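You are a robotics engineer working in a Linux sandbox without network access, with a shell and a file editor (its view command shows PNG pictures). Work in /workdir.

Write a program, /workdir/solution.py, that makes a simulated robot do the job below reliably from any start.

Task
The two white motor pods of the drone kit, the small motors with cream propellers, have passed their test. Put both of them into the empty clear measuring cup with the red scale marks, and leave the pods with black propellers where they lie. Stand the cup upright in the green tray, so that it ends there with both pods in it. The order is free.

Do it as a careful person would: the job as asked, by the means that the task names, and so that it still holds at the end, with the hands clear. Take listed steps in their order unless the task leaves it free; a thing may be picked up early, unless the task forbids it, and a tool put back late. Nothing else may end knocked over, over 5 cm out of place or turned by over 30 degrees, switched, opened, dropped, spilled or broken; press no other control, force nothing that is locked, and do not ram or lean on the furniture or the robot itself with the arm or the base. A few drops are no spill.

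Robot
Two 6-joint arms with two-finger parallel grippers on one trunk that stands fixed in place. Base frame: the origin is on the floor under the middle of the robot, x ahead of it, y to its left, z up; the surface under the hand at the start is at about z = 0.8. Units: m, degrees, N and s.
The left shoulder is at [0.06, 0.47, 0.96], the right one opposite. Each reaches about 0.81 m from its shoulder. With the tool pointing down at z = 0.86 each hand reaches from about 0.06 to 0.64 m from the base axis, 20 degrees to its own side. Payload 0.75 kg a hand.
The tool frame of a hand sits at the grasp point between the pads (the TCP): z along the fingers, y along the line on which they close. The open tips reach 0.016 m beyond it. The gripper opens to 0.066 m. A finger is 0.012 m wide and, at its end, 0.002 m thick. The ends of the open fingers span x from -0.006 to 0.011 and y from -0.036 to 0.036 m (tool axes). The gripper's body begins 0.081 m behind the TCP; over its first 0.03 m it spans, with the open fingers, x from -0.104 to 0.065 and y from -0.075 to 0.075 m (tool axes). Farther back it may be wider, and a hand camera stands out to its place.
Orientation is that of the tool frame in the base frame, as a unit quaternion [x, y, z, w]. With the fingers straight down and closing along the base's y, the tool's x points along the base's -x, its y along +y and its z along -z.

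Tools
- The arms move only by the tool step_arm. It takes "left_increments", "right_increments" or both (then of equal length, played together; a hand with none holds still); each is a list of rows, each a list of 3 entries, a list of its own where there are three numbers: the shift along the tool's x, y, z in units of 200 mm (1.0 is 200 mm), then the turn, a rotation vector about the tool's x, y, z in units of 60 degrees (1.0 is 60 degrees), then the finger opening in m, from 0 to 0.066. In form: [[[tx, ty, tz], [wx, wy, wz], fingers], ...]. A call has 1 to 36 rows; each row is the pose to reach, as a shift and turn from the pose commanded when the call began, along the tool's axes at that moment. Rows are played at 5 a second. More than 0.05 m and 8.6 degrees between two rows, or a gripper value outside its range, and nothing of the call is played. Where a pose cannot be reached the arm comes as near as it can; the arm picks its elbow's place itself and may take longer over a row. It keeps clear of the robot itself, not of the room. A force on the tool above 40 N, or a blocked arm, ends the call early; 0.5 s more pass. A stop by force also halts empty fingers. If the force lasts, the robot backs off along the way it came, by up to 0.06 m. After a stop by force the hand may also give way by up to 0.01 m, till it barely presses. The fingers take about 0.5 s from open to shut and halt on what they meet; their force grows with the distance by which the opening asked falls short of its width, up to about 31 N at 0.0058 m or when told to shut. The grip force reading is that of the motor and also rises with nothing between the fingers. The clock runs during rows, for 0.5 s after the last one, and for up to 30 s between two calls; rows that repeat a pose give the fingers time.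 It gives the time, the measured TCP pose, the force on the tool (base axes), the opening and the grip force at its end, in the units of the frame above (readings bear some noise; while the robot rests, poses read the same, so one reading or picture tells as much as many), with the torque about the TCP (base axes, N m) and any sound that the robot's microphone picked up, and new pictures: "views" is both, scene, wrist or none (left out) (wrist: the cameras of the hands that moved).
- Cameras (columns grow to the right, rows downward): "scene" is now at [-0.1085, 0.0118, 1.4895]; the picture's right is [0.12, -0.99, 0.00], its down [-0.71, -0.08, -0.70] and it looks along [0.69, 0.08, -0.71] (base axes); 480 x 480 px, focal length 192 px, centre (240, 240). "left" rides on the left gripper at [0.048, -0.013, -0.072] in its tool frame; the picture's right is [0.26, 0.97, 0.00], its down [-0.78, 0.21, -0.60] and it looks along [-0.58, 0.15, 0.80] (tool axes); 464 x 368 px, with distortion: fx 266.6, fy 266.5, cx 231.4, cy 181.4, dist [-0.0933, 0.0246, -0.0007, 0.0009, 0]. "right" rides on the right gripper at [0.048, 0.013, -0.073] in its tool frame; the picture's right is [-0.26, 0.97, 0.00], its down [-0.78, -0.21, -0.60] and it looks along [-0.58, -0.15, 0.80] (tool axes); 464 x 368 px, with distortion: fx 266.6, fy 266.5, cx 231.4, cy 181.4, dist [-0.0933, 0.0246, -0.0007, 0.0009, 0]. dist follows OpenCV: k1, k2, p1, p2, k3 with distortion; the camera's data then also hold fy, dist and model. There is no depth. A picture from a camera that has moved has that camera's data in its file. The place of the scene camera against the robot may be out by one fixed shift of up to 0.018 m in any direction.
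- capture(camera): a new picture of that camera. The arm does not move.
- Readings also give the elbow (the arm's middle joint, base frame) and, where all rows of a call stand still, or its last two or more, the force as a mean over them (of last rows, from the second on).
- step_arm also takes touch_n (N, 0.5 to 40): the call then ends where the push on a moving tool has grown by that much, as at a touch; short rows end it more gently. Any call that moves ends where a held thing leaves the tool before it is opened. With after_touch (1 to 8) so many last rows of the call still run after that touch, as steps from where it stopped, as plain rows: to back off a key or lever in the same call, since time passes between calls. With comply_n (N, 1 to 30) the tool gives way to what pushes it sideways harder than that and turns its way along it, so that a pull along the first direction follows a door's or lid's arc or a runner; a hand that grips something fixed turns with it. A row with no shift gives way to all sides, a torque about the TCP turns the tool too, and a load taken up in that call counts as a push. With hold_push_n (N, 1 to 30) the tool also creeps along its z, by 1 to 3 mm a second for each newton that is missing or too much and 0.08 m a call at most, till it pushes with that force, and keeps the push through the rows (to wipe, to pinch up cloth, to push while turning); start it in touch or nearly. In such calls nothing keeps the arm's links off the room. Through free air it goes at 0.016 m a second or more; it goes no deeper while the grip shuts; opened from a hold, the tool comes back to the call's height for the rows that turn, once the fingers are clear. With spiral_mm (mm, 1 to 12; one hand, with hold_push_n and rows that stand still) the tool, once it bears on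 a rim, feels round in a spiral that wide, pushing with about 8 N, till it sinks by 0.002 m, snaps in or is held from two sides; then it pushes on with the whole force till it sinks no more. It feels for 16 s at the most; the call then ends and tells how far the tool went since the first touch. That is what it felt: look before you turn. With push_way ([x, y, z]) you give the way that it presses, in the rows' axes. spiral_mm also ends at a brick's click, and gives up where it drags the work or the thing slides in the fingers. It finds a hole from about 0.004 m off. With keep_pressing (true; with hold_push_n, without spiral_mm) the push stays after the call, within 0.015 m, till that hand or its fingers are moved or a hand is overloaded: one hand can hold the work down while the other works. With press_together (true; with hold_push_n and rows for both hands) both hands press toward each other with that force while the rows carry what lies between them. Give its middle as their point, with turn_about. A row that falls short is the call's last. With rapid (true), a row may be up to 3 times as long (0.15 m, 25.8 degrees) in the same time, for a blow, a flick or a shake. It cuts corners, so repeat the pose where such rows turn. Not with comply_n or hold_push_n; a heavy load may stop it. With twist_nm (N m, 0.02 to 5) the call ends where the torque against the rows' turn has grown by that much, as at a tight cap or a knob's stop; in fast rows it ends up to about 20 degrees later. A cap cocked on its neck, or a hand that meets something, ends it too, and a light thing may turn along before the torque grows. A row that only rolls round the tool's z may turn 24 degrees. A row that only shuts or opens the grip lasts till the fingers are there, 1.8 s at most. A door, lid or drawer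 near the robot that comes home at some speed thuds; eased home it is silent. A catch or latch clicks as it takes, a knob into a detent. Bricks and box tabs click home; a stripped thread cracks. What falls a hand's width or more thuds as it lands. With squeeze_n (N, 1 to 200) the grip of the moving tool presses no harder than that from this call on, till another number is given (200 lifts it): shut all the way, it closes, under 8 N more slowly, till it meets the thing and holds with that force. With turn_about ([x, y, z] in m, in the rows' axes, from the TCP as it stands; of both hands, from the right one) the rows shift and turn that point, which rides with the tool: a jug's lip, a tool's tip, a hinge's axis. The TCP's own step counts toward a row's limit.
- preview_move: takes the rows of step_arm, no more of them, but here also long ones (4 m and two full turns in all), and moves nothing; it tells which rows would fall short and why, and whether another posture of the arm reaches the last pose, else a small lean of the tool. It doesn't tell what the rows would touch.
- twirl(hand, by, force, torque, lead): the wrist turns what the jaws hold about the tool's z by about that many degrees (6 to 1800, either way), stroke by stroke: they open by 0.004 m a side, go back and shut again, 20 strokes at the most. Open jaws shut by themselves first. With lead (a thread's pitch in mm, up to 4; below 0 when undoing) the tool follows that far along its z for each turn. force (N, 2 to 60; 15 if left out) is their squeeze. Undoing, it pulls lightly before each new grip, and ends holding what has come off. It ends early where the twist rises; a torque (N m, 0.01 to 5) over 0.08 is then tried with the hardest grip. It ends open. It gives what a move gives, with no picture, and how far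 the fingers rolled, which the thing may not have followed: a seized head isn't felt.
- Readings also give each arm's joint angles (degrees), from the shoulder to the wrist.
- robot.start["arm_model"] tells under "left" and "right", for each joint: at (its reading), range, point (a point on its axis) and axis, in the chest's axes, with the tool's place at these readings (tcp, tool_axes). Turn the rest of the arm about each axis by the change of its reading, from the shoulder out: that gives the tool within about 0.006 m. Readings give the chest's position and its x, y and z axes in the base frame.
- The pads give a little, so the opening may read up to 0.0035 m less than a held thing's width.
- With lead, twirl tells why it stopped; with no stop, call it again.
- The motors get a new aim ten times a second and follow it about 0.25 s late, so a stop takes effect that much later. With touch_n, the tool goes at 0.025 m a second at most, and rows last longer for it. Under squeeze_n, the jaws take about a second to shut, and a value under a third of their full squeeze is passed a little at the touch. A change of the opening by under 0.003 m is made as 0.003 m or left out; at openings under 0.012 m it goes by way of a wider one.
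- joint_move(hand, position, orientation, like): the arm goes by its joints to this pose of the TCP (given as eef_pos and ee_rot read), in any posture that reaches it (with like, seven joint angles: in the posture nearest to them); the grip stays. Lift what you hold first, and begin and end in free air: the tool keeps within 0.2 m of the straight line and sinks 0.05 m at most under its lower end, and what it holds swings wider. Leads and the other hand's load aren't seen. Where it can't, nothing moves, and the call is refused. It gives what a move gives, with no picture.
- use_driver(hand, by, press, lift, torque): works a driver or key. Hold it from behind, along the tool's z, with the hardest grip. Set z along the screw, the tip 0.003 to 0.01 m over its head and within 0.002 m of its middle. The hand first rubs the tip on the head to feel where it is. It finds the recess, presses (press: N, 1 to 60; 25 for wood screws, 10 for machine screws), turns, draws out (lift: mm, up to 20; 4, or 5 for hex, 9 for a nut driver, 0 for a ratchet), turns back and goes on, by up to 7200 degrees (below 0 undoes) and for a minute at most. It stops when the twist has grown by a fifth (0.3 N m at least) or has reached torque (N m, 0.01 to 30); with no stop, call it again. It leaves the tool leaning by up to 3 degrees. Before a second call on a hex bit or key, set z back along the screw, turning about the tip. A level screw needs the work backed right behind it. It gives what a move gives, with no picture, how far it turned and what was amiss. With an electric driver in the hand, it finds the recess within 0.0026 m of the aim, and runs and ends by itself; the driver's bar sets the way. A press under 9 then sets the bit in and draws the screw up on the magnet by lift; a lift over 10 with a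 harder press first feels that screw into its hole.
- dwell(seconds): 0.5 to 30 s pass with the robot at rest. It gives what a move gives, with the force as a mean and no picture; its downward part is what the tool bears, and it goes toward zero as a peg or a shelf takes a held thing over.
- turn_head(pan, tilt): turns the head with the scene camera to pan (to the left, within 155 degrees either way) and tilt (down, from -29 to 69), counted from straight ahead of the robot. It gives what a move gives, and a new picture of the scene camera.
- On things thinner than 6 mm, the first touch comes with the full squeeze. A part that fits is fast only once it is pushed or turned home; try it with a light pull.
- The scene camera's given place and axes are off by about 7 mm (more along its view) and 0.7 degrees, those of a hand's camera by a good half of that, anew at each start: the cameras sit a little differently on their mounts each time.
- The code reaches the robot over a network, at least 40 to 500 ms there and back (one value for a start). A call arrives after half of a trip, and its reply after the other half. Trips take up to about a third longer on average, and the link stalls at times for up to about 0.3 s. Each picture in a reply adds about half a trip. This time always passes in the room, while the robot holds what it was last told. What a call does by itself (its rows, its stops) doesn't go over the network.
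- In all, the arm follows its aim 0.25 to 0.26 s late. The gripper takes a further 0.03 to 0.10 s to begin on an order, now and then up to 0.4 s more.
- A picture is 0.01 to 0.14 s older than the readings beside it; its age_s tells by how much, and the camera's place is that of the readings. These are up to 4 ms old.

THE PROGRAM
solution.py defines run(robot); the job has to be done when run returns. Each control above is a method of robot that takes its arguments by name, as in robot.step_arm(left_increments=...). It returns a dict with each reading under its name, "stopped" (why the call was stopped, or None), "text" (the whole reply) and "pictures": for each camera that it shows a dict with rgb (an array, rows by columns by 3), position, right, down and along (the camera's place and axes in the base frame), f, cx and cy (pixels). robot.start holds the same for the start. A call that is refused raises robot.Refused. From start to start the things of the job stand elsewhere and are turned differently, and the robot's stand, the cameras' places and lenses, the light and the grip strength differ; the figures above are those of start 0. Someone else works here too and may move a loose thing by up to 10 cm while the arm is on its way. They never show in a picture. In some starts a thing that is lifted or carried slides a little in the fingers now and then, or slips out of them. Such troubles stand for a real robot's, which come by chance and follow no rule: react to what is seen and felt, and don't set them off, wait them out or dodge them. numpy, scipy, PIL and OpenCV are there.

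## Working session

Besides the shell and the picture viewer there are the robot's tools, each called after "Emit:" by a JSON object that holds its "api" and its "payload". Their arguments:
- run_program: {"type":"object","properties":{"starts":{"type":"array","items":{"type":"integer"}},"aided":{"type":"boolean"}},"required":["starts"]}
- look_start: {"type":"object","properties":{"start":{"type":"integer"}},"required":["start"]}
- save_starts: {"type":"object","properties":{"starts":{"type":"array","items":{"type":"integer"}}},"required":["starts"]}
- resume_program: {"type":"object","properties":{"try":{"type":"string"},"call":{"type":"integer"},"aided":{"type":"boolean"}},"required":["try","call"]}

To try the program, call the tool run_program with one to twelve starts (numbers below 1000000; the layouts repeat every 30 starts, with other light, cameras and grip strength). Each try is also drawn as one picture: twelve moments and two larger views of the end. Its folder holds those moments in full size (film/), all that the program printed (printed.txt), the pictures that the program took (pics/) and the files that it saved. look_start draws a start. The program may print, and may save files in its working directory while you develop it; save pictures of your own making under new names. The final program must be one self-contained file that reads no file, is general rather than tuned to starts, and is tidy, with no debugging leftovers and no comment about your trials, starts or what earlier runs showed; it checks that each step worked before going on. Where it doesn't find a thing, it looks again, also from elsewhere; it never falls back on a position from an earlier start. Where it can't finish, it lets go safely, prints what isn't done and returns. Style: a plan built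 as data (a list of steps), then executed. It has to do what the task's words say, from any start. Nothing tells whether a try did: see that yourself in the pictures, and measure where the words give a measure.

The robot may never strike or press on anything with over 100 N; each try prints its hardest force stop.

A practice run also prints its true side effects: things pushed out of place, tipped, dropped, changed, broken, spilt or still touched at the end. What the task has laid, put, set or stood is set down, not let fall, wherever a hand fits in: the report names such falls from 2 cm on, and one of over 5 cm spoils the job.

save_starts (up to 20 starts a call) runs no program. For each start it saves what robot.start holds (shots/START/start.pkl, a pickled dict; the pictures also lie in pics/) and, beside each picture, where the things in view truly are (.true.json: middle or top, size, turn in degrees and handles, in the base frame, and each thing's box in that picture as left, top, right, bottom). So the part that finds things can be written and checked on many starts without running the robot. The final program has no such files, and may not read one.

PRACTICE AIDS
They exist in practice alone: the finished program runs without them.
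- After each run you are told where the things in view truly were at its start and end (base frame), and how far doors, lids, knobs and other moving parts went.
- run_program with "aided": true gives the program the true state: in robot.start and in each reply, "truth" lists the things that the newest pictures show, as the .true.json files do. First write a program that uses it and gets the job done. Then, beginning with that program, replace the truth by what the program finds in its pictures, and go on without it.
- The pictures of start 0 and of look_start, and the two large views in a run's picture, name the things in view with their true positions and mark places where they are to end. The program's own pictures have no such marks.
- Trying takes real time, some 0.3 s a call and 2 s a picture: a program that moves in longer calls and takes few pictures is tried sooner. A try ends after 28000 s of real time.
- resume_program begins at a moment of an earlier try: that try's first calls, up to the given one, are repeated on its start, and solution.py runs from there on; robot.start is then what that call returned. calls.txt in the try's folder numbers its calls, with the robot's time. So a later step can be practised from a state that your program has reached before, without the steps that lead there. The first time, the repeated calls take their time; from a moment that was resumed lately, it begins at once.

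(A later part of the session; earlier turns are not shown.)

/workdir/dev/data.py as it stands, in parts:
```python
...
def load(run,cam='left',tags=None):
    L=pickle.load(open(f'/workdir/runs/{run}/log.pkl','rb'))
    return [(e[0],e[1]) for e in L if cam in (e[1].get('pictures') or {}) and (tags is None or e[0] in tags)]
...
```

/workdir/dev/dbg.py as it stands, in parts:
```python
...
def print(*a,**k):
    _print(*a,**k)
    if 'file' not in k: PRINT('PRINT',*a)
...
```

Emit:
{"api": "run_program", "payload": {"starts": [3,18,1,0,4,5,2], "aided": true}}

```text
start 3: the program ran to its end; ended at 688 s after 291 calls; force stops 0; side effects: pass tray was pushed out of place; picture: runs/030_start3/film.png
truly, at the start (base frame, m): white clockwise motor pod middle [0.654, 0.169, 0.82], turned 2.0 degrees; measuring cup middle [0.241, 0.231, 0.84], turned 80.0 degrees; white clockwise motor pod middle [0.578, 0.102, 0.816], turned -63.0 degrees; green pass tray top [0.403, -0.12, 0.803], turned 46.0 degrees; pass tray middle [0.403, -0.12, 0.811], turned 46.0 degrees; arm card middle [0.497, 0.234, 0.804], turned 177.0 degrees; arm card middle [0.532, -0.024, 0.801], turned -88.0 degrees; micro plug middle [0.478, 0.106, 0.802], turned -93.0 degrees; guide cover middle [0.56, 0.241, 0.803], turned to -0.0 degrees (shut 0.0, open 178.0); build guide middle [0.56, 0.241, 0.802], turned -86.0 degrees; hub power key middle [0.523, 0.423, 0.806], slid to -0.0 (shut 0.0, open 0.002); parts list middle [0.565, 0.239, 0.8], its own corners [[0.487, 0.288, 0.8], [0.494, 0.18, 0.8], [0.644, 0.191, 0.8], [0.636, 0.298, 0.8]], 100% lying open; zip bag middle [0.508, 0.118, 0.803], its own corners [[0.462, 0.15, 0.804], [0.458, 0.092, 0.805], [0.552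, 0.086, 0.802], [0.556, 0.144, 0.805]], 100% lying open; charging lead middle [0.507, 0.12, 0.801]; arm card middle [0.591, 0.231, 0.806], turned 180.0 degrees; arm card middle [0.597, 0.242, 0.804], turned -180.0 degrees
truly, at the end (base frame, m): white clockwise motor pod middle [0.247, 0.238, 0.88], turned -174.0 degrees; measuring cup middle [0.246, 0.232, 0.844], turned 79.0 degrees; white clockwise motor pod middle [0.25, 0.236, 0.864], turned -46.0 degrees; green pass tray top [0.251, 0.201, 0.803], turned 80.0 degrees; guide cover middle [0.56, 0.241, 0.803], turned to -0.0 degrees (shut 0.0, open 178.0); arm card middle [0.591, 0.231, 0.806], turned 180.0 degrees; arm card middle [0.497, 0.234, 0.804], turned 177.0 degrees; charger start key middle [0.603, -0.436, 0.833], slid to -0.0 (shut 0.0, open 0.002); charger mode slider middle [0.602, -0.366, 0.838], slid to 0.0 (shut 0.0, open 0.032); flight cell middle [0.518, -0.458, 0.804], turned 19.0 degrees; flight cell middle [0.51, -0.402, 0.804], turned 6.0 degrees; mixing pot middle [0.7, 0.3, 0.82], turned -90.0 degrees; cell charger middle [0.64, -0.4, 0.817], turned -90.0 degrees; flight cell middle [0.518, -0.346, 0.804], turned -7.0 degrees; flight cell middle [0.51, -0.514, 0.804], turned 32.0 degrees; flight hub middle [0.55, 0.45, 0.809], turned -90.0 degrees
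truly, parts that move: guide cover turns from 0 (shut) to 178 (open) degrees: -0 at the start, -0 to -0 on the way, -0 at the end; hub power key slides from 0 (shut) to 2 (open) mm: -0 at the start, -0 to -0 on the way, -0 at the end; throttle dial turns from 0 (shut) to 120 (open) degrees: 0 at the start, 0 to 0 on the way, 0 at the end; bench scale tare button slides from 0 (shut) to 2 (open) mm: -0 at the start, -0 to -0 on the way, -0 at the end; propeller turns from 0 (shut) to 360 (open) degrees: 1.3 at the start, 0 to 24.2 on the way, 24.2 at the end; charger mode slider slides from 0 (shut) to 32 (open) mm: 0 at the start, 0 to 0 on the way, 0 at the end; propeller turns from 0 (shut) to 360 (open) degrees: 0 at the start, 0 to 0 on the way, 0 at the end; propeller turns from 0 (shut) to 360 (open) degrees: 1.3 at the start, 1.3 to 1.3 on the way, 1.3 at the end
Trying to stand the cup in the tray: the cup has not come down to the tray's floor.
Trying to find the green tray: the green tray is not to be seen.
Both white pods are in the cup, and the cup stands in the tray.

start 18: the program ran to its end; ended at 575 s after 259 calls; force stops 0; side effects: pass tray was pushed out of place; picture: runs/030_start18/film.png
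truly, at the start (base frame, m): white clockwise motor pod middle [0.654, 0.119, 0.82], turned 2.0 degrees; measuring cup middle [0.396, 0.15, 0.84], turned 39.0 degrees; white clockwise motor pod middle [0.578, 0.052, 0.816], turned -63.0 degrees; green pass tray top [0.298, -0.018, 0.803], turned -5.0 degrees; arm card middle [0.497, 0.184, 0.804], turned 177.0 degrees; pass tray middle [0.298, -0.018, 0.811], turned -5.0 degrees; guide cover middle [0.56, 0.19, 0.803], turned to -0.0 degrees (shut 0.0, open 178.0); micro plug middle [0.478, 0.056, 0.802], turned -93.0 degrees; build guide middle [0.56, 0.19, 0.802], turned -86.0 degrees; zip bag middle [0.508, 0.068, 0.803], its own corners [[0.462, 0.1, 0.804], [0.458, 0.042, 0.805], [0.552, 0.036, 0.802], [0.556, 0.094, 0.805]], 100% lying open; parts list middle [0.565, 0.189, 0.8], its own corners [[0.487, 0.237, 0.8], [0.494, 0.13, 0.8], [0.644, 0.14, 0.8], [0.636, 0.248, 0.8]], 100% lying open; charging lead middle [0.507, 0.07, 0.801]; USB plug middle [0.518, 0.074, 0.803], turned -124.0 degrees; hub power key middle [0.523, 0.373, 0.806], slid to -0.0 (shut 0.0, open 0.002); arm card middle [0.591, 0.181, 0.806], turned 180.0 degrees; arm card middle [0.597, 0.192, 0.804], turned -180.0 degrees
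truly, at the end (base frame, m): white clockwise motor pod middle [0.27, -0.087, 0.876], turned -178.0 degrees; measuring cup middle [0.272, -0.084, 0.844], turned 35.0 degrees; white clockwise motor pod middle [0.272, -0.078, 0.865], turned -175.0 degrees; green pass tray top [0.268, -0.082, 0.803], turned -16.0 degrees; flight hub middle [0.55, 0.4, 0.809], turned -90.0 degrees; guide cover middle [0.56, 0.19, 0.803], turned to -0.0 degrees (shut 0.0, open 178.0); arm card middle [0.597, 0.192, 0.804], turned -180.0 degrees; arm card middle [0.591, 0.181, 0.806], turned 180.0 degrees; arm card middle [0.497, 0.184, 0.804], turned 177.0 degrees; mixing pot middle [0.7, 0.25, 0.82], turned -90.0 degrees; black anticlockwise motor pod middle [0.589, 0.116, 0.821], turned 87.0 degrees; charger mode slider middle [0.602, -0.416, 0.838], slid to 0.0 (shut 0.0, open 0.032); charger start key middle [0.603, -0.486, 0.833], slid to -0.0 (shut 0.0, open 0.002); flight cell middle [0.51, -0.452, 0.804], turned 6.0 degrees; flight cell middle [0.518, -0.396, 0.804], turned -7.0 degrees; flight cell middle [0.518, -0.508, 0.804], turned 19.0 degrees
truly, parts that move: guide cover turns from 0 (shut) to 178 (open) degrees: -0 at the start, -0 to -0 on the way, -0 at the end; hub power key slides from 0 (shut) to 2 (open) mm: -0 at the start, -0 to -0 on the way, -0 at the end; charger start key slides from 0 (shut) to 2 (open) mm: -0 at the start, -0 to -0 on the way, -0 at the end; throttle dial turns from 0 (shut) to 120 (open) degrees: 0 at the start, 0 to 0 on the way, 0 at the end; propeller turns from 0 (shut) to 360 (open) degrees: 1.3 at the start, -0.1 to 8.9 on the way, 0 at the end; propeller turns from 0 (shut) to 360 (open) degrees: 1.3 at the start, 1.3 to 1.3 on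 the way, 1.3 at the end; propeller turns from 0 (shut) to 360 (open) degrees: 0 at the start, 0 to 0 on the way, 0 at the end; charger mode slider slides from 0 (shut) to 32 (open) mm: 0 at the start, 0 to 0 on the way, 0 at the end
Trying to stand the cup in the tray: the tray may have been moved.
Both white pods are in the cup, and the cup stands in the tray.

start 1: the program ran to its end; ended at 555 s after 224 calls; force stops 0; side effects: nut cup tipped; picture: runs/030_start1/film.png
truly, at the start (base frame, m): white clockwise motor pod middle [0.704, 0.119, 0.82], turned 2.0 degrees; measuring cup middle [0.384, 0.245, 0.84], turned -77.0 degrees; white clockwise motor pod middle [0.628, 0.052, 0.816], turned -63.0 degrees; green pass tray top [0.313, -0.108, 0.803], turned 149.0 degrees; pass tray middle [0.313, -0.108, 0.811], turned 149.0 degrees; micro plug middle [0.528, 0.056, 0.802], turned -93.0 degrees; arm card middle [0.547, 0.184, 0.804], turned 177.0 degrees; zip bag middle [0.558, 0.068, 0.803], its own corners [[0.512, 0.1, 0.804], [0.508, 0.042, 0.805], [0.602, 0.036, 0.802], [0.606, 0.094, 0.805]], 100% lying open; arm card middle [0.582, -0.075, 0.801], turned -88.0 degrees; charging lead middle [0.557, 0.07, 0.801]; USB plug middle [0.568, 0.074, 0.803], turned -124.0 degrees; hub power key middle [0.573, 0.373, 0.806], slid to -0.0 (shut 0.0, open 0.002); guide cover middle [0.61, 0.19, 0.803], turned to -0.0 degrees (shut 0.0, open 178.0); build guide middle [0.61, 0.19, 0.802], turned -86.0 degrees; flight hub middle [0.6, 0.4, 0.809], turned -90.0 degrees
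truly, at the end (base frame, m): measuring cup middle [0.29, -0.08, 0.841], turned -148.0 degrees; green pass tray top [0.313, -0.108, 0.803], turned 149.0 degrees; arm card middle [0.547, 0.184, 0.804], turned 177.0 degrees; flight hub middle [0.6, 0.4, 0.809], turned -90.0 degrees; guide cover middle [0.61, 0.19, 0.803], turned to -0.0 degrees (shut 0.0, open 178.0); arm card middle [0.641, 0.181, 0.806], turned 180.0 degrees; charger mode slider middle [0.652, -0.416, 0.838], slid to 0.0 (shut 0.0, open 0.032); mixing pot middle [0.75, 0.25, 0.82], turned -90.0 degrees; flight cell middle [0.56, -0.452, 0.804], turned 6.0 degrees; charger start key middle [0.653, -0.486, 0.833], slid to -0.0 (shut 0.0, open 0.002); flight cell middle [0.568, -0.396, 0.804], turned -7.0 degrees; flight cell middle [0.568, -0.508, 0.804], turned 19.0 degrees; zip bag middle [0.558, 0.068, 0.803], its own corners [[0.512, 0.1, 0.804], [0.508, 0.042, 0.805], [0.602, 0.036, 0.802], [0.606, 0.094, 0.805]], 100% lying open; flight cell middle [0.56, -0.564, 0.804], turned 32.0 degrees; cell charger middle [0.69, -0.45, 0.817], turned -90.0 degrees; track tester middle [0.82, 0.37, 0.827], turned -90.0 degrees
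truly, parts that move: hub power key slides from 0 (shut) to 2 (open) mm: -0 at the start, -0 to -0 on the way, -0 at the end; guide cover turns from 0 (shut) to 178 (open) degrees: -0 at the start, -0 to -0 on the way, -0 at the end; charger start key slides from 0 (shut) to 2 (open) mm: -0 at the start, -0 to -0 on the way, -0 at the end; throttle dial turns from 0 (shut) to 120 (open) degrees: 0 at the start, 0 to 0 on the way, 0 at the end; thrust stand switch turns from 0 (shut) to 24 (open) degrees: 0 at the start, 0 to 0 on the way, 0 at the end; propeller turns from 0 (shut) to 360 (open) degrees: 1.3 at the start, 0 to 1.3 on the way, 0 at the end; charger mode slider slides from 0 (shut) to 32 (open) mm: 0 at the start, 0 to 0 on the way, 0 at the end; propeller turns from 0 (shut) to 360 (open) degrees: 0 at the start, 0 to 0 on the way, 0 at the end
Trying to stand the cup in the tray: the fingers have closed further.
Trying to find the cup and see what is in it: the cup is not to be seen.
Trying to find the cup and see what is in it: the cup is not to be seen.
Trying to find the cup and see what is in it: the cup is not to be seen.
Trying to find the cup and see what is in it: the cup is not to be seen.
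Trying to find the cup and see what is in it: the cup is not to be seen.
Trying to find the cup and see what is in it: the cup is not to be seen.
Not done: could not look over the bench, nor do the steps after that.

start 0: the program ran to its end; ended at 603 s after 235 calls; force stops 0; side effects: none; picture: runs/030_start0/film.png
truly, at the start (base frame, m): measuring cup middle [0.315, 0.273, 0.84], turned -127.0 degrees; green pass tray top [0.319, -0.116, 0.803], turned 153.0 degrees; pass tray middle [0.319, -0.116, 0.811], turned 153.0 degrees; arm card middle [0.497, 0.234, 0.804], turned 177.0 degrees; hub power key middle [0.523, 0.423, 0.806], slid to -0.0 (shut 0.0, open 0.002); arm card middle [0.532, -0.024, 0.801], turned -88.0 degrees; micro plug middle [0.478, 0.106, 0.802], turned -93.0 degrees; guide cover middle [0.56, 0.241, 0.803], turned to -0.0 degrees (shut 0.0, open 178.0); build guide middle [0.56, 0.241, 0.802], turned -86.0 degrees; flight hub middle [0.55, 0.45, 0.809], turned -90.0 degrees; parts list middle [0.565, 0.239, 0.8], its own corners [[0.487, 0.288, 0.8], [0.494, 0.18, 0.8], [0.644, 0.191, 0.8], [0.636, 0.298, 0.8]], 100% lying open; arm card middle [0.591, 0.231, 0.806], turned 180.0 degrees; zip bag middle [0.508, 0.118, 0.803], its own corners [[0.462, 0.15, 0.804], [0.458, 0.092, 0.805], [0.552, 0.086, 0.802], [0.556, 0.144, 0.805]], 100% lying open; arm card middle [0.597, 0.242, 0.804], turned -180.0 degrees; charging lead middle [0.507, 0.12, 0.801]; USB plug middle [0.518, 0.124, 0.803], turned -124.0 degrees
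truly, at the end (base frame, m): white clockwise motor pod middle [0.318, -0.12, 0.877], turned 177.0 degrees; measuring cup middle [0.322, -0.116, 0.844], turned -144.0 degrees; white clockwise motor pod middle [0.324, -0.109, 0.865], turned 169.0 degrees; green pass tray top [0.319, -0.116, 0.803], turned 153.0 degrees; guide cover middle [0.56, 0.241, 0.803], turned to -0.0 degrees (shut 0.0, open 178.0); arm card middle [0.591, 0.231, 0.806], turned 180.0 degrees; arm card middle [0.497, 0.234, 0.804], turned 177.0 degrees; charger start key middle [0.603, -0.436, 0.833], slid to -0.0 (shut 0.0, open 0.002); mixing pot middle [0.7, 0.3, 0.82], turned -90.0 degrees; charger mode slider middle [0.602, -0.366, 0.838], slid to 0.0 (shut 0.0, open 0.032); flight hub middle [0.55, 0.45, 0.809], turned -90.0 degrees; flight cell middle [0.518, -0.458, 0.804], turned 19.0 degrees; flight cell middle [0.51, -0.402, 0.804], turned 6.0 degrees; cell charger middle [0.64, -0.4, 0.817], turned -90.0 degrees; flight cell middle [0.51, -0.514, 0.804], turned 32.0 degrees; drone canopy middle [0.618, 0.061, 0.809], turned -90.0 degrees
truly, parts that move: hub power key slides from 0 (shut) to 2 (open) mm: -0 at the start, -0 to -0 on the way, -0 at the end; guide cover turns from 0 (shut) to 178 (open) degrees: -0 at the start, -0 to -0 on the way, -0 at the end; charger mode slider slides from 0 (shut) to 32 (open) mm: 0 at the start, 0 to 0 on the way, 0 at the end; throttle dial turns from 0 (shut) to 120 (open) degrees: 0 at the start, 0 to 0 on the way, 0 at the end; bottom third parts cabinet drawer slides from 0 (shut) to 125 (open) mm: 0 at the start, 0 to 0 on the way, 0 at the end; propeller turns from 0 (shut) to 360 (open) degrees: 1.3 at the start, 1.3 to 1.3 on the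 way, 1.3 at the end; propeller turns from 0 (shut) to 360 (open) degrees: 0 at the start, 0 to 0 on the way, 0 at the end; propeller turns from 0 (shut) to 360 (open) degrees: 0 at the start, 0 to 0 on the way, 0 at the end
Trying to take hold of the cup: the cup may have been moved.
Trying to take hold of the cup: the cup may have been moved.
Trying to find the cup and see what is in it: the cup has been moved.
Both white pods are in the cup, and the cup stands in the tray.

start 4: the program ran to its end; ended at 1123 s after 453 calls; force stops 0; side effects: none; picture: runs/030_start4/film.png
truly, at the start (base frame, m): white clockwise motor pod middle [0.704, 0.119, 0.82], turned 2.0 degrees; measuring cup middle [0.409, 0.111, 0.84], turned 132.0 degrees; white clockwise motor pod middle [0.628, 0.052, 0.816], turned -63.0 degrees; green pass tray top [0.319, -0.179, 0.803], turned 36.0 degrees; pass tray middle [0.319, -0.179, 0.811], turned 36.0 degrees; arm card middle [0.547, 0.184, 0.804], turned 177.0 degrees; micro plug middle [0.528, 0.056, 0.802], turned -93.0 degrees; zip bag middle [0.558, 0.068, 0.803], its own corners [[0.512, 0.1, 0.804], [0.508, 0.042, 0.805], [0.602, 0.036, 0.802], [0.606, 0.094, 0.805]], 100% lying open; charging lead middle [0.557, 0.07, 0.801]; USB plug middle [0.568, 0.074, 0.803], turned -124.0 degrees; guide cover middle [0.61, 0.19, 0.803], turned to -0.0 degrees (shut 0.0, open 178.0); build guide middle [0.61, 0.19, 0.802], turned -86.0 degrees; arm card middle [0.582, -0.075, 0.801], turned -88.0 degrees; propeller middle [0.636, 0.073, 0.821], turned to 0.0 degrees (shut 0.0, open 360.0); black anticlockwise motor pod middle [0.639, 0.116, 0.821], turned 87.0 degrees; arm card middle [0.641, 0.181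, 0.806], turned 180.0 degrees
truly, at the end (base frame, m): white clockwise motor pod middle [0.385, -0.241, 0.82], turned -56.0 degrees; measuring cup middle [0.32, -0.183, 0.844], turned 131.0 degrees; white clockwise motor pod middle [0.317, -0.183, 0.866], turned -126.0 degrees; green pass tray top [0.319, -0.179, 0.803], turned 36.0 degrees; arm card middle [0.547, 0.184, 0.804], turned 177.0 degrees; flight hub middle [0.6, 0.4, 0.809], turned -90.0 degrees; guide cover middle [0.61, 0.19, 0.803], turned to -0.0 degrees (shut 0.0, open 178.0); arm card middle [0.647, 0.192, 0.804], turned -180.0 degrees; arm card middle [0.641, 0.181, 0.806], turned 180.0 degrees; flight cell middle [0.56, -0.452, 0.804], turned 6.0 degrees; charger mode slider middle [0.652, -0.416, 0.838], slid to 0.0 (shut 0.0, open 0.032); flight cell middle [0.568, -0.396, 0.804], turned -7.0 degrees; flight cell middle [0.568, -0.508, 0.804], turned 19.0 degrees; black anticlockwise motor pod middle [0.639, 0.116, 0.821], turned 87.0 degrees; mixing pot middle [0.75, 0.25, 0.82], turned -90.0 degrees; flight cell middle [0.56, -0.564, 0.804], turned 32.0 degrees
truly, parts that move: guide cover turns from 0 (shut) to 178 (open) degrees: -0 at the start, -0 to -0 on the way, -0 at the end; propeller turns from 0 (shut) to 360 (open) degrees: 0 at the start, -0.5 to 7.9 on the way, -0.5 at the end; throttle dial turns from 0 (shut) to 120 (open) degrees: 0 at the start, 0 to 0 on the way, 0 at the end; thrust stand switch turns from 0 (shut) to 24 (open) degrees: 0 at the start, 0 to 0 on the way, 0 at the end; hub power key slides from 0 (shut) to 2 (open) mm: -0 at the start, -0 to -0 on the way, -0 at the end; charger mode slider slides from 0 (shut) to 32 (open) mm: 0 at the start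, 0 to 0 on the way, 0 at the end; bench scale tare button slides from 0 (shut) to 2 (open) mm: -0 at the start, -0 to -0 on the way, -0 at the end; propeller turns from 0 (shut) to 360 (open) degrees: 0 at the start, 0 to 0 on the way, -0 at the end
Trying to stand the cup in the tray: the tray may have been moved.
Trying to bring that one over the cup: the fingers have closed further.
Trying to find both white pods: a white pod is not to be seen.
Trying to pick up the other white pod: no way to reach a pod's guard.
Trying to pick up the other white pod: no way to reach a pod's guard.
Trying to pick up the other white pod: no way to reach a pod's guard.
Trying to pick up the other white pod: no way to reach a pod's guard.
Trying to pick up the other white pod: no way to reach a pod's guard.
Trying to pick up the other white pod: no way to reach a pod's guard.
Trying to pick up the other white pod: no way to reach a pod's guard.
Trying to pick up the other white pod: no way to reach a pod's guard.
Trying to pick up the other white pod: no way to reach a pod's guard.
Trying to pick up the other white pod: no way to reach a pod's guard.
Trying to pick up the other white pod: no way to reach a pod's guard.
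Not done: could not pick up the other white pod, nor do the steps after that.

start 5: the program ran to its end; ended at 635 s after 262 calls; force stops 0; side effects: none; picture: runs/030_start5/film.png
truly, at the start (base frame, m): white clockwise motor pod middle [0.654, 0.119, 0.82], turned 2.0 degrees; measuring cup middle [0.321, 0.16, 0.84], turned -40.0 degrees; white clockwise motor pod middle [0.578, 0.052, 0.816], turned -63.0 degrees; green pass tray top [0.28, -0.006, 0.803], turned -98.0 degrees; pass tray middle [0.28, -0.006, 0.811], turned -98.0 degrees; arm card middle [0.497, 0.184, 0.804], turned 177.0 degrees; guide cover middle [0.56, 0.191, 0.803], turned to -0.0 degrees (shut 0.0, open 178.0); build guide middle [0.56, 0.191, 0.802], turned -86.0 degrees; hub power key middle [0.523, 0.373, 0.806], slid to -0.0 (shut 0.0, open 0.002); parts list middle [0.565, 0.189, 0.8], its own corners [[0.487, 0.238, 0.8], [0.494, 0.13, 0.8], [0.644, 0.141, 0.8], [0.636, 0.248, 0.8]], 100% lying open; zip bag middle [0.508, 0.068, 0.803], its own corners [[0.462, 0.1, 0.804], [0.458, 0.042, 0.805], [0.552, 0.036, 0.802], [0.556, 0.094, 0.805]], 100% lying open; arm card middle [0.532, -0.074, 0.801], turned -88.0 degrees; arm card middle [0.591, 0.181, 0.806], turned 180.0 degrees; arm card middle [0.597, 0.192, 0.804], turned -180.0 degrees; black anticlockwise motor pod middle [0.589, 0.116, 0.821], turned 87.0 degrees; flight hub middle [0.55, 0.4, 0.809], turned -90.0 degrees
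truly, at the end (base frame, m): white clockwise motor pod middle [0.283, -0.011, 0.876], turned 154.0 degrees; measuring cup middle [0.281, -0.011, 0.844], turned -41.0 degrees; white clockwise motor pod middle [0.282, -0.004, 0.865], turned 175.0 degrees; green pass tray top [0.28, -0.006, 0.803], turned -98.0 degrees; charger mode slider middle [0.602, -0.416, 0.838], slid to 0.0 (shut 0.0, open 0.032); flight hub middle [0.55, 0.4, 0.809], turned -90.0 degrees; guide cover middle [0.559, 0.194, 0.803], turned to -0.0 degrees (shut 0.0, open 178.0); arm card middle [0.59, 0.183, 0.806], turned -179.0 degrees; charger start key middle [0.603, -0.486, 0.833], slid to -0.0 (shut 0.0, open 0.002); arm card middle [0.497, 0.184, 0.804], turned 179.0 degrees; flight cell middle [0.51, -0.452, 0.804], turned 6.0 degrees; flight cell middle [0.518, -0.396, 0.804], turned -7.0 degrees; mixing pot middle [0.7, 0.25, 0.82], turned -90.0 degrees; flight cell middle [0.518, -0.508, 0.804], turned 19.0 degrees; cell charger middle [0.64, -0.45, 0.817], turned -90.0 degrees; flight cell middle [0.51, -0.564, 0.804], turned 32.0 degrees
truly, parts that move: guide cover turns from 0 (shut) to 178 (open) degrees: -0 at the start, -0 to -0 on the way, -0 at the end; hub power key slides from 0 (shut) to 2 (open) mm: -0 at the start, -0 to -0 on the way, -0 at the end; throttle dial turns from 0 (shut) to 120 (open) degrees: 0 at the start, 0 to 0 on the way, 0 at the end; charger mode slider slides from 0 (shut) to 32 (open) mm: 0 at the start, 0 to 0 on the way, 0 at the end; charger start key slides from 0 (shut) to 2 (open) mm: -0 at the start, -0 to -0 on the way, -0 at the end; thrust stand switch turns from 0 (shut) to 24 (open) degrees: 0 at the start, 0 to 0 on the way, 0 at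 the end; propeller turns from 0 (shut) to 360 (open) degrees: 0 at the start, -0.5 to 11.5 on the way, 11.5 at the end; bottom third parts cabinet drawer slides from 0 (shut) to 125 (open) mm: 0 at the start, 0 to 0 on the way, 0 at the end
Trying to stand the cup in the tray: the tray may have been moved.
Both white pods are in the cup, and the cup stands in the tray.

start 2: the program ran to its end; ended at 651 s after 313 calls; force stops 0; side effects: none; picture: runs/030_start2/film.png
truly, at the start (base frame, m): white clockwise motor pod middle [0.654, 0.069, 0.82], turned 2.0 degrees; measuring cup middle [0.402, 0.049, 0.84], turned 82.0 degrees; white clockwise motor pod middle [0.578, 0.002, 0.816], turned -63.0 degrees; green pass tray top [0.261, -0.111, 0.803], turned 73.0 degrees; pass tray middle [0.261, -0.111, 0.811], turned 73.0 degrees; arm card middle [0.497, 0.134, 0.804], turned 177.0 degrees; micro plug middle [0.478, 0.006, 0.802], turned -93.0 degrees; zip bag middle [0.508, 0.018, 0.803], its own corners [[0.462, 0.05, 0.804], [0.458, -0.008, 0.805], [0.552, -0.014, 0.802], [0.556, 0.044, 0.805]], 100% lying open; charging lead middle [0.507, 0.02, 0.801]; USB plug middle [0.518, 0.024, 0.803], turned -124.0 degrees; guide cover middle [0.56, 0.14, 0.803], turned to -0.0 degrees (shut 0.0, open 178.0); build guide middle [0.56, 0.14, 0.802], turned -86.0 degrees; arm card middle [0.532, -0.125, 0.801], turned -88.0 degrees; black anticlockwise motor pod middle [0.589, 0.066, 0.821], turned 87.0 degrees; propeller middle [0.586, 0.023, 0.821], turned to 0.0 degrees (shut 0.0, open 360.0); arm card middle [0.591, 0.131, 0.806], turned 180.0 degrees
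truly, at the end (base frame, m): white clockwise motor pod middle [0.264, -0.112, 0.873], turned 130.0 degrees; measuring cup middle [0.26, -0.111, 0.844], turned 83.0 degrees; white clockwise motor pod middle [0.258, -0.104, 0.866], turned -163.0 degrees; green pass tray top [0.261, -0.111, 0.803], turned 73.0 degrees; flight hub middle [0.55, 0.35, 0.809], turned -90.0 degrees; guide cover middle [0.56, 0.14, 0.803], turned to -0.0 degrees (shut 0.0, open 178.0); arm card middle [0.597, 0.142, 0.804], turned -180.0 degrees; mixing pot middle [0.7, 0.2, 0.82], turned -90.0 degrees; arm card middle [0.591, 0.131, 0.806], turned 180.0 degrees; arm card middle [0.497, 0.134, 0.804], turned 177.0 degrees; charger mode slider middle [0.602, -0.466, 0.838], slid to 0.0 (shut 0.0, open 0.032); throttle dial middle [0.6, -0.32, 0.852], turned to 0.0 degrees (shut 0.0, open 120.0); flight cell middle [0.518, -0.446, 0.804], turned -7.0 degrees; track tester middle [0.77, 0.32, 0.827], turned -90.0 degrees; black anticlockwise motor pod middle [0.589, 0.066, 0.821], turned 87.0 degrees; flight cell middle [0.51, -0.502, 0.804], turned 6.0 degrees
truly, parts that move: guide cover turns from 0 (shut) to 178 (open) degrees: -0 at the start, -0 to -0 on the way, -0 at the end; propeller turns from 0 (shut) to 360 (open) degrees: 0 at the start, 0 to 13.8 on the way, 1.3 at the end; throttle dial turns from 0 (shut) to 120 (open) degrees: 0 at the start, 0 to 0 on the way, 0 at the end; hub power key slides from 0 (shut) to 2 (open) mm: -0 at the start, -0 to -0 on the way, -0 at the end; test key slides from 0 (shut) to 2 (open) mm: -0 at the start, -0 to -0 on the way, -0 at the end; charger mode slider slides from 0 (shut) to 32 (open) mm: 0 at the start, 0 to 0 on the way, 0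 at the end; thrust stand switch turns from 0 (shut) to 24 (open) degrees: 0 at the start, 0 to 0 on the way, 0 at the end; propeller turns from 0 (shut) to 360 (open) degrees: 0 at the start, 0 to 0 on the way, 0 at the end
Trying to put it into the cup: the pod has slid in the fingers.
Trying to bring that one over the cup: the fingers have closed further.
Trying to bring that one over the cup: the pod does not show in the fingers.
Trying to bring that one over the cup: the pod does not show in the fingers.
Both white pods are in the cup, and the cup stands in the tray.
```

```bash
cd /workdir/dev; for r in 3 18 1; do echo == $r; grep -vE "hub err|^ +<" ../runs/030_start$r/out.txt | awk '$1<135 || !($1+0)' | head -48 | cut -c1-170; done
```

```text
== 3
0 t0 STEP move the right arm aside
2 t5 STEP look over the bench
22 t43 STEP find the cup and see what is in it
32 t67 cup [0.2475 0.2302 0.8   ] 0.6987 lately [0.2477 0.2305 0.8   ] 0.6297
32 t67 STEP find the green tray
39 t90 tray [ 0.4075 -0.1228  0.8   ] 45 0.869
39 t90 STEP take hold of the cup
44 t111 confirm 0.993 2
52 t126 confirm 0.8486 1
55 t134 shut on cup 0.0532 23.1
      TRUE cup [0.243, 0.231, 0.84] 0 [[335.0, -129.0, 16.0]]
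55 t134 STEP stand the cup in the tray
   ## moved 56 measuring cup [0.243, 0.231, 0.84] [0.241, 0.231, 0.872] 0
   ## moved 57 measuring cup [0.241, 0.231, 0.872] [0.242, 0.231, 0.841] 0
FAULT ('cup', 0, 1, 0.7) [0.2398, 0.2306, 0.888] 0.0574
   ## moved 58 measuring cup [0.242, 0.231, 0.841] [0.246, 0.229, 0.853] 2
   ## moved 59 measuring cup [0.246, 0.229, 0.853] [0.349, 0.006, 0.864] 2
   ## moved 60 measuring cup [0.349, 0.006, 0.864] [0.407, -0.123, 0.866] 1
   ## moved 61 measuring cup [0.407, -0.123, 0.866] [0.405, -0.122, 0.855] 1
65 t157 tray below 0.8713
   ## moved 66 measuring cup [0.405, -0.121, 0.851] [0.408, -0.123, 0.845] 2
67 t164 lowered 0.0319
   ## moved 68 measuring cup [0.41, -0.125, 0.844] [0.411, -0.126, 0.853] 2
   ## moved 69 measuring cup [0.411, -0.126, 0.853] [0.306, 0.102, 0.852] 3
   ## moved 69 pass tray [0.403, -0.121, 0.811] [0.312, 0.068, 0.811] 0
   ## moved 70 measuring cup [0.306, 0.102, 0.852] [0.243, 0.231, 0.851] 3
   ## moved 70 pass tray [0.312, 0.068, 0.811] [0.252, 0.198, 0.811] 0
   ## moved 71 pass tray [0.252, 0.198, 0.811] [0.252, 0.201, 0.811] 0
   ## moved 75 measuring cup [0.243, 0.233, 0.85] [0.245, 0.233, 0.844] 0
76 t186 lowered 0.01218
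PRINT Trying to stand the cup in the tray: the cup has not come down to the tray's floor.
79 t193 STEP find the cup and see what is in it
90 t217 cup [0.2527 0.2283 0.8   ] 0.3129 lately [0.2528 0.2322 0.8   ] 0.4705
90 t217 STEP find the green tray
97 t236 tray [ 0.4075 -0.1228  0.8   ] 168 0.0001583
PRINT Trying to find the green tray: the green tray is not to be seen.
97 t236 STEP look over the bench
115 t271 STEP find the green tray
122 t292 tray [0.2581 0.1981 0.8   ] 78 0.6622
122 t292 STEP find both white pods
134 t320 pods at [0.554 0.46  0.82 ] []
      TRUE cup [0.246, 0.232, 0.844] 0 [[408.0, -63.0, 16.0], [333.0, -130.0, 13.0]]
      TRUE cup [0.247, 0.232, 0.844] 1 [[0.0, 3.0, 65.0]]
      TRUE cup [0.246, 0.232, 0.844] 0 [[4.0, 4.0, 61.0]]
      TRUE cup [0.246, 0.232, 0.844] 0 [[408.0, -63.0, 16.0], [4.0, 4.0, 61.0]]
      TRUE cup [0.246, 0.232, 0.844] 0 [[14.0, -10.0, 84.0], [4.0, 4.0, 61.0]]
      TRUE cup [0.246, 0.232, 0.844] 0 [[13.0, -9.0, 80.0], [4.0, 4.0, 60.0]]
      TRUE cup [0.246, 0.231, 0.844] 0 [[12.0, -9.0, 80.0], [4.0, 5.0, 60.0]]
== 18
0 t0 STEP move the right arm aside
2 t4 STEP look over the bench
22 t42 STEP find the cup and see what is in it
32 t66 cup [0.3974 0.1523 0.8   ] 0.6978 lately [0.3974 0.1524 0.8   ] 0.6756
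32 t66 STEP find the green tray
40 t88 tray [ 0.3001 -0.0159  0.8   ] 177 0.8423
40 t88 STEP take hold of the cup
42 t93 confirm 0.9813 2
50 t108 confirm 0.7088 1
57 t122 shut on cup 0.0529 22.8
      TRUE cup [0.396, 0.152, 0.84] 1 [[258.0, -33.0, 20.0], [182.0, -100.0, 16.0]]
57 t122 STEP stand the cup in the tray
   ## moved 58 measuring cup [0.396, 0.152, 0.84] [0.396, 0.152, 0.879] 1
   ## moved 59 measuring cup [0.396, 0.152, 0.879] [0.345, 0.064, 0.881] 1
   ## moved 60 measuring cup [0.345, 0.064, 0.881] [0.345, 0.064, 0.84] 0
FAULT ('cup', 0, 2, 0.5) [0.3459, 0.0675, 0.8895] 0.0575
   ## moved 61 measuring cup [0.345, 0.064, 0.84] [0.299, -0.021, 0.852] 1
   ## moved 61 pass tray [0.298, -0.018, 0.811] [0.268, -0.082, 0.811] 0
   ## moved 62 measuring cup [0.299, -0.021, 0.852] [0.298, -0.02, 0.848] 1
   ## moved 63 measuring cup [0.298, -0.02, 0.848] [0.297, -0.018, 0.844] 0
66 t141 tray below 0
   ## moved 68 measuring cup [0.299, -0.016, 0.84] [0.396, 0.149, 0.845] 1
   ## moved 69 measuring cup [0.396, 0.149, 0.845] [0.396, 0.149, 0.84] 0
   ## moved 70 measuring cup [0.396, 0.149, 0.84] [0.396, 0.152, 0.84] 0
   ## moved 73 measuring cup [0.395, 0.15, 0.84] [0.398, 0.147, 0.841] 4
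74 t160 lowered 0.01822
PRINT Trying to stand the cup in the tray: the tray may have been moved.
77 t167 STEP find the cup and see what is in it
89 t193 cup [0.3982 0.151  0.8   ] 0.6828 lately [0.3982 0.1512 0.8   ] 0.6595
89 t193 STEP find the green tray
96 t211 tray [ 0.2694 -0.0811  0.8   ] 165 0.8362
96 t211 STEP take hold of the cup
101 t232 confirm 0.8937 2
108 t245 confirm 0.8826 1
115 t259 shut on cup 0.0535 22.8
      TRUE cup [0.398, 0.148, 0.84] 0 [[256.0, -29.0, 20.0], [180.0, -96.0, 16.0]]
115 t259 STEP stand the cup in the tray
   ## moved 116 measuring cup [0.398, 0.148, 0.84] [0.399, 0.149, 0.878] 1
   ## moved 117 measuring cup [0.399, 0.149, 0.878] [0.277, -0.063, 0.882] 0
   ## moved 118 measuring cup [0.277, -0.063, 0.882] [0.267, -0.084, 0.882] 0
   ## moved 120 measuring cup [0.268, -0.085, 0.881] [0.268, -0.082, 0.878] 0
   ## moved 121 measuring cup [0.268, -0.082, 0.878] [0.267, -0.084, 0.881] 0
123 t274 tray below 0.6312
   ## moved 124 measuring cup [0.268, -0.084, 0.88] [0.268, -0.083, 0.848] 0
   ## moved 125 measuring cup [0.268, -0.083, 0.848] [0.268, -0.084, 0.844] 0
125 t279 lowered 0.00207
128 t288 STEP find the cup and see what is in it
      TRUE cup [0.269, -0.084, 0.844] 0 [[385.0, 203.0, 16.0], [309.0, 136.0, 13.0]]
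== 1
0 t0 STEP move the right arm aside
2 t5 STEP look over the bench
22 t45 STEP find the cup and see what is in it
32 t71 cup [0.3799 0.2416 0.8   ] 0.6854 lately [0.38   0.2421 0.8   ] 0.6091
32 t71 STEP find the green tray
39 t93 tray [ 0.306  -0.1107  0.8   ] 150 0.8293
39 t93 STEP take hold of the cup
44 t114 confirm 0.9925 2
52 t130 confirm 0.8689 1
55 t139 shut on cup 0.053 23.7
      TRUE cup [0.385, 0.245, 0.84] 0 [[319.0, -126.0, 20.0], [243.0, -193.0, 16.0]]
55 t139 STEP stand the cup in the tray
   ## moved 56 measuring cup [0.385, 0.245, 0.84] [0.384, 0.244, 0.876] 0
   ## moved 57 measuring cup [0.384, 0.244, 0.876] [0.334, -0.002, 0.881] 0
   ## moved 58 measuring cup [0.334, -0.002, 0.881] [0.312, -0.108, 0.883] 0
   ## moved 59 measuring cup [0.312, -0.108, 0.883] [0.29, -0.08, 0.841] 68
FAULT ('cup', 0, 3, 0.9) [0.3045, -0.1081, 0.89] 0.0
PRINT Trying to stand the cup in the tray: the fingers have closed further.
62 t163 STEP find the cup and see what is in it
76 t201 cup [ 0.2354 -0.0821  0.803 ] 0.1798 lately [ 0.2231 -0.1187  0.803 ] 0.209
PRINT Trying to find the cup and see what is in it: the cup is not to be seen.
76 t201 STEP look over the bench
96 t246 STEP find the cup and see what is in it
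107 t276 cup [ 0.2346 -0.0598  0.803 ] 0.162 lately [ 0.2913 -0.073   0.803 ] 0.255
PRINT Trying to find the cup and see what is in it: the cup is not to be seen.
107 t276 STEP look over the bench
125 t313 STEP find the cup and see what is in it
PRINT Trying to find the cup and see what is in it: the cup is not to be seen.
PRINT Trying to find the cup and see what is in it: the cup is not to be seen.
PRINT Trying to find the cup and see what is in it: the cup is not to be seen.
PRINT Trying to find the cup and see what is in it: the cup is not to be seen.
PRINT Not done: could not look over the bench, nor do the steps after that.
end 224 554.4 cpu 58.931151882 [-0.     -0.1613 -0.2491  1.5806  0.7396 -0.608  -0.0006  0.0023  0.0026  0.0074  0.0028 -0.0002 -0.0009  0.0058 -0.0011]
```

View /workdir/runs/030_start3/film.png

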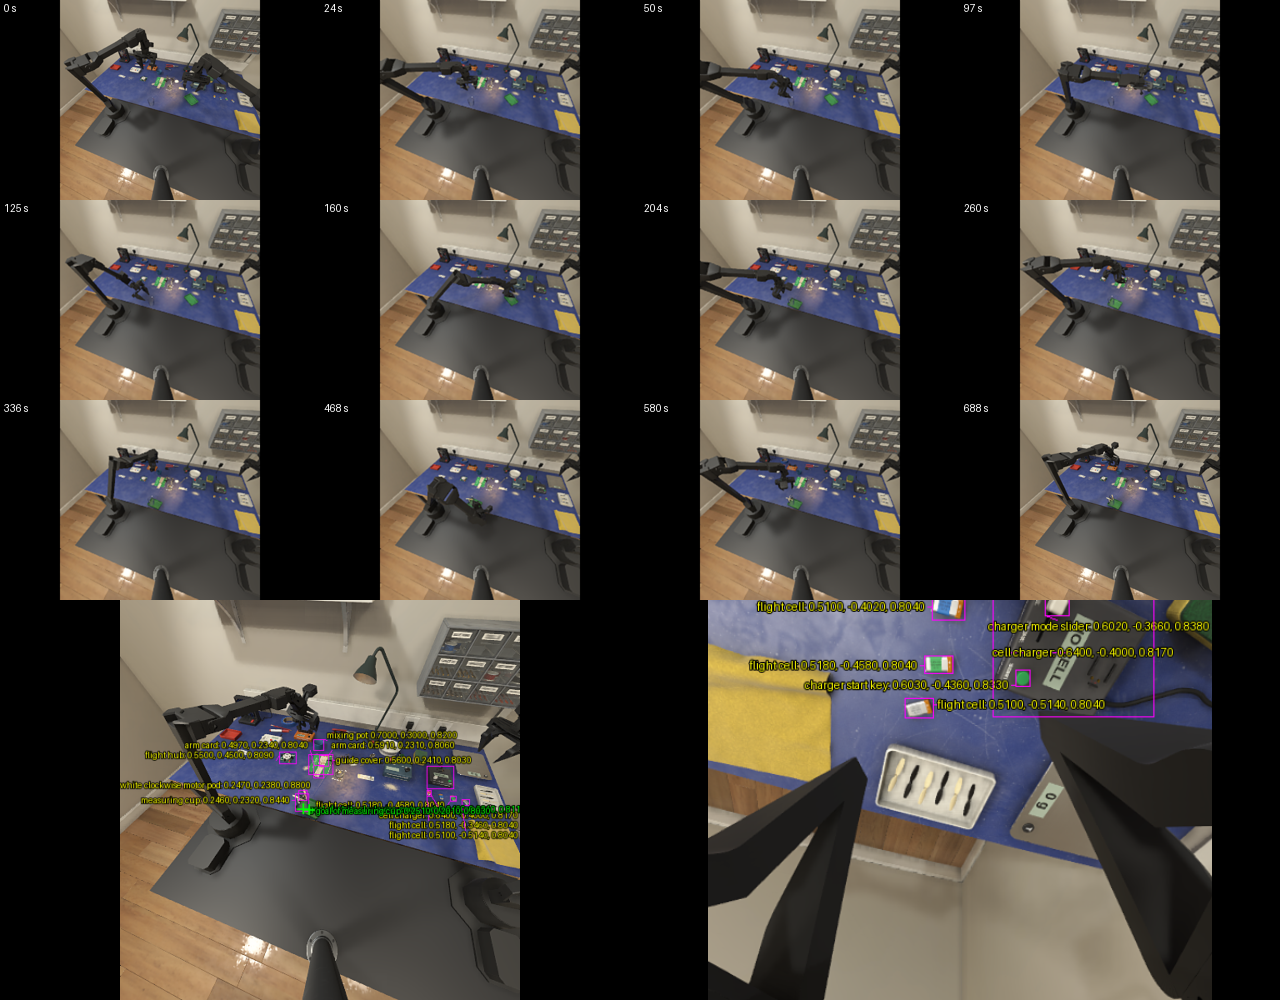

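```bash
cd /workdir/dev; grep -vE "TRUE" ../runs/030_start4/out.txt | awk '{if($1+0>0)n=$1} n>225 && n<380' | cut -c1-210 | head -70; python - <<'EOF'
import pickle
L=pickle.load(open('/workdir/runs/030_start4/log.pkl','rb'))
for i,(n,r,k) in enumerate(L):
    if r.get('stopped'): print(i+1,r['stopped'],r['text'][:900])
EOF
```

```text
235 t554 pods at [ 0.2737 -0.0917  0.82  ] []
249 t587 pods at [ 0.2737 -0.0917  0.82  ] []
249 t587 STEP find both white pods
PRINT Trying to find both white pods: a white pod is not to be seen.
249 t587 STEP look over the bench
267 t625 STEP find the cup and see what is in it
279 t653 cup [ 0.31   -0.1914  0.803 ] 0.4659 lately [ 0.3087 -0.1927  0.803 ] 0.387
279 t653 cup by pods [ 0.31   -0.1914  0.803 ] 0.4654 
      <W hub [ 0.3156 -0.1821  0.8864] z [-0.06 -0.08  1.  ] b -32 s 0.49 mid [-3. -7. 64.] com [ 5.  2. 65.] up [-0.1 -0.   1. ]>
279 t653 contents 
      <W hub [ 0.3156 -0.1822  0.8863] z [-0.06 -0.07  1.  ] b -32 s 0.50 mid [-3. -1. 63.] com [ 5.  8. 65.] up [-0.09 -0.    1.  ]>
279 t653 STEP find the green tray
288 t679 tray [ 0.3097 -0.1893  0.8   ] 36 0.7508
288 t679 STEP find both white pods
302 t708 pods at [ 0.332 -0.26   0.82 ] 
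      <W hub [ 0.3826 -0.2326  0.8043] z [ 0.84  0.53 -0.09] b 52 s 0.36>
302 t708 STEP pick up the other white pod
PRINT Trying to pick up the other white pod: no way to reach a pod's guard.
302 t708 STEP find both white pods
316 t746 pods at [ 0.373 -0.25   0.82 ] 
      <W hub [ 0.3825 -0.2326  0.8045] z [ 0.84  0.53 -0.1 ] b 56 s 0.44>
316 t746 STEP pick up the other white pod
PRINT Trying to pick up the other white pod: no way to reach a pod's guard.
316 t746 STEP find both white pods
329 t781 pods at [ 0.373  -0.2499  0.82  ] 
      <W hub [ 0.3825 -0.2326  0.8045] z [ 0.84  0.53 -0.1 ] b 54 s 0.43>
329 t781 STEP pick up the other white pod
PRINT Trying to pick up the other white pod: no way to reach a pod's guard.
329 t781 STEP find both white pods
343 t817 pods at [ 0.373 -0.25   0.82 ] 
      <W hub [ 0.3825 -0.2327  0.8045] z [ 0.84  0.53 -0.1 ] b 56 s 0.44>
343 t817 STEP pick up the other white pod
PRINT Trying to pick up the other white pod: no way to reach a pod's guard.
343 t817 STEP find both white pods
356 t853 pods at [ 0.3731 -0.2501  0.82  ] 
      <W hub [ 0.3824 -0.2326  0.8046] z [ 0.85  0.52 -0.11] b 54 s 0.43>
356 t853 STEP pick up the other white pod
PRINT Trying to pick up the other white pod: no way to reach a pod's guard.
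356 t853 STEP find both white pods
370 t890 pods at [ 0.373  -0.2499  0.82  ] 
      <W hub [ 0.3824 -0.2326  0.8045] z [ 0.84  0.53 -0.11] b 56 s 0.44>
370 t890 STEP pick up the other white pod
PRINT Trying to pick up the other white pod: no way to reach a pod's guard.
370 t890 STEP find both white pods
220 stopped in row 6 (left hand): the held thing left the tool; the commanded pose is now the measured one t: 527.5
left_eef_pos: [0.2819, -0.0799, 0.999]
left_ee_rot: [0.973, 0.06, -0.099, 0.2]
left_ft_force: [-6.5, 13.0, -5.2]
left_moment: [-0.08, -0.11, 0.02]
left_grip_width: 0.0
left_finger_force: 17.0
left_joint angles: [61.5, 39.3, 0.0, 46.0, 20.2, 78.6, -112.8]
left_elbow: [0.1727, 0.263, 1.1539]
right_eef_pos: [0.4993, -0.4329, 1.0763]
right_ee_rot: [0.469, 0.883, 0.001, 0.009]
right_ft_force: [-0.4, -0.3, 0.2]
right_moment: [0.0, 0.04, 0.02]
right_grip_width: 0.066
right_finger_force: 0.1
right_joint angles: [5.0, 16.2, 0.0, 65.2, -0.5, 97.6, 60.8]
right_elbow: [0.2, -0.4579, 1.231]
left joints allow a turn about the tool's z of: [60.0, -280.0]
chest position: [-0.0001, -0.0, 0.9601]
chest axes: [[1.0, 0.0, 0.0], [0.0, 1.0, 0.0], [0.0, 0.0, 1.0]]
head pan, tilt: [-8.9, 54.6]
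stopped in row 6 (left hand): the held thing left the tool; the commanded pose is now the measured one
```

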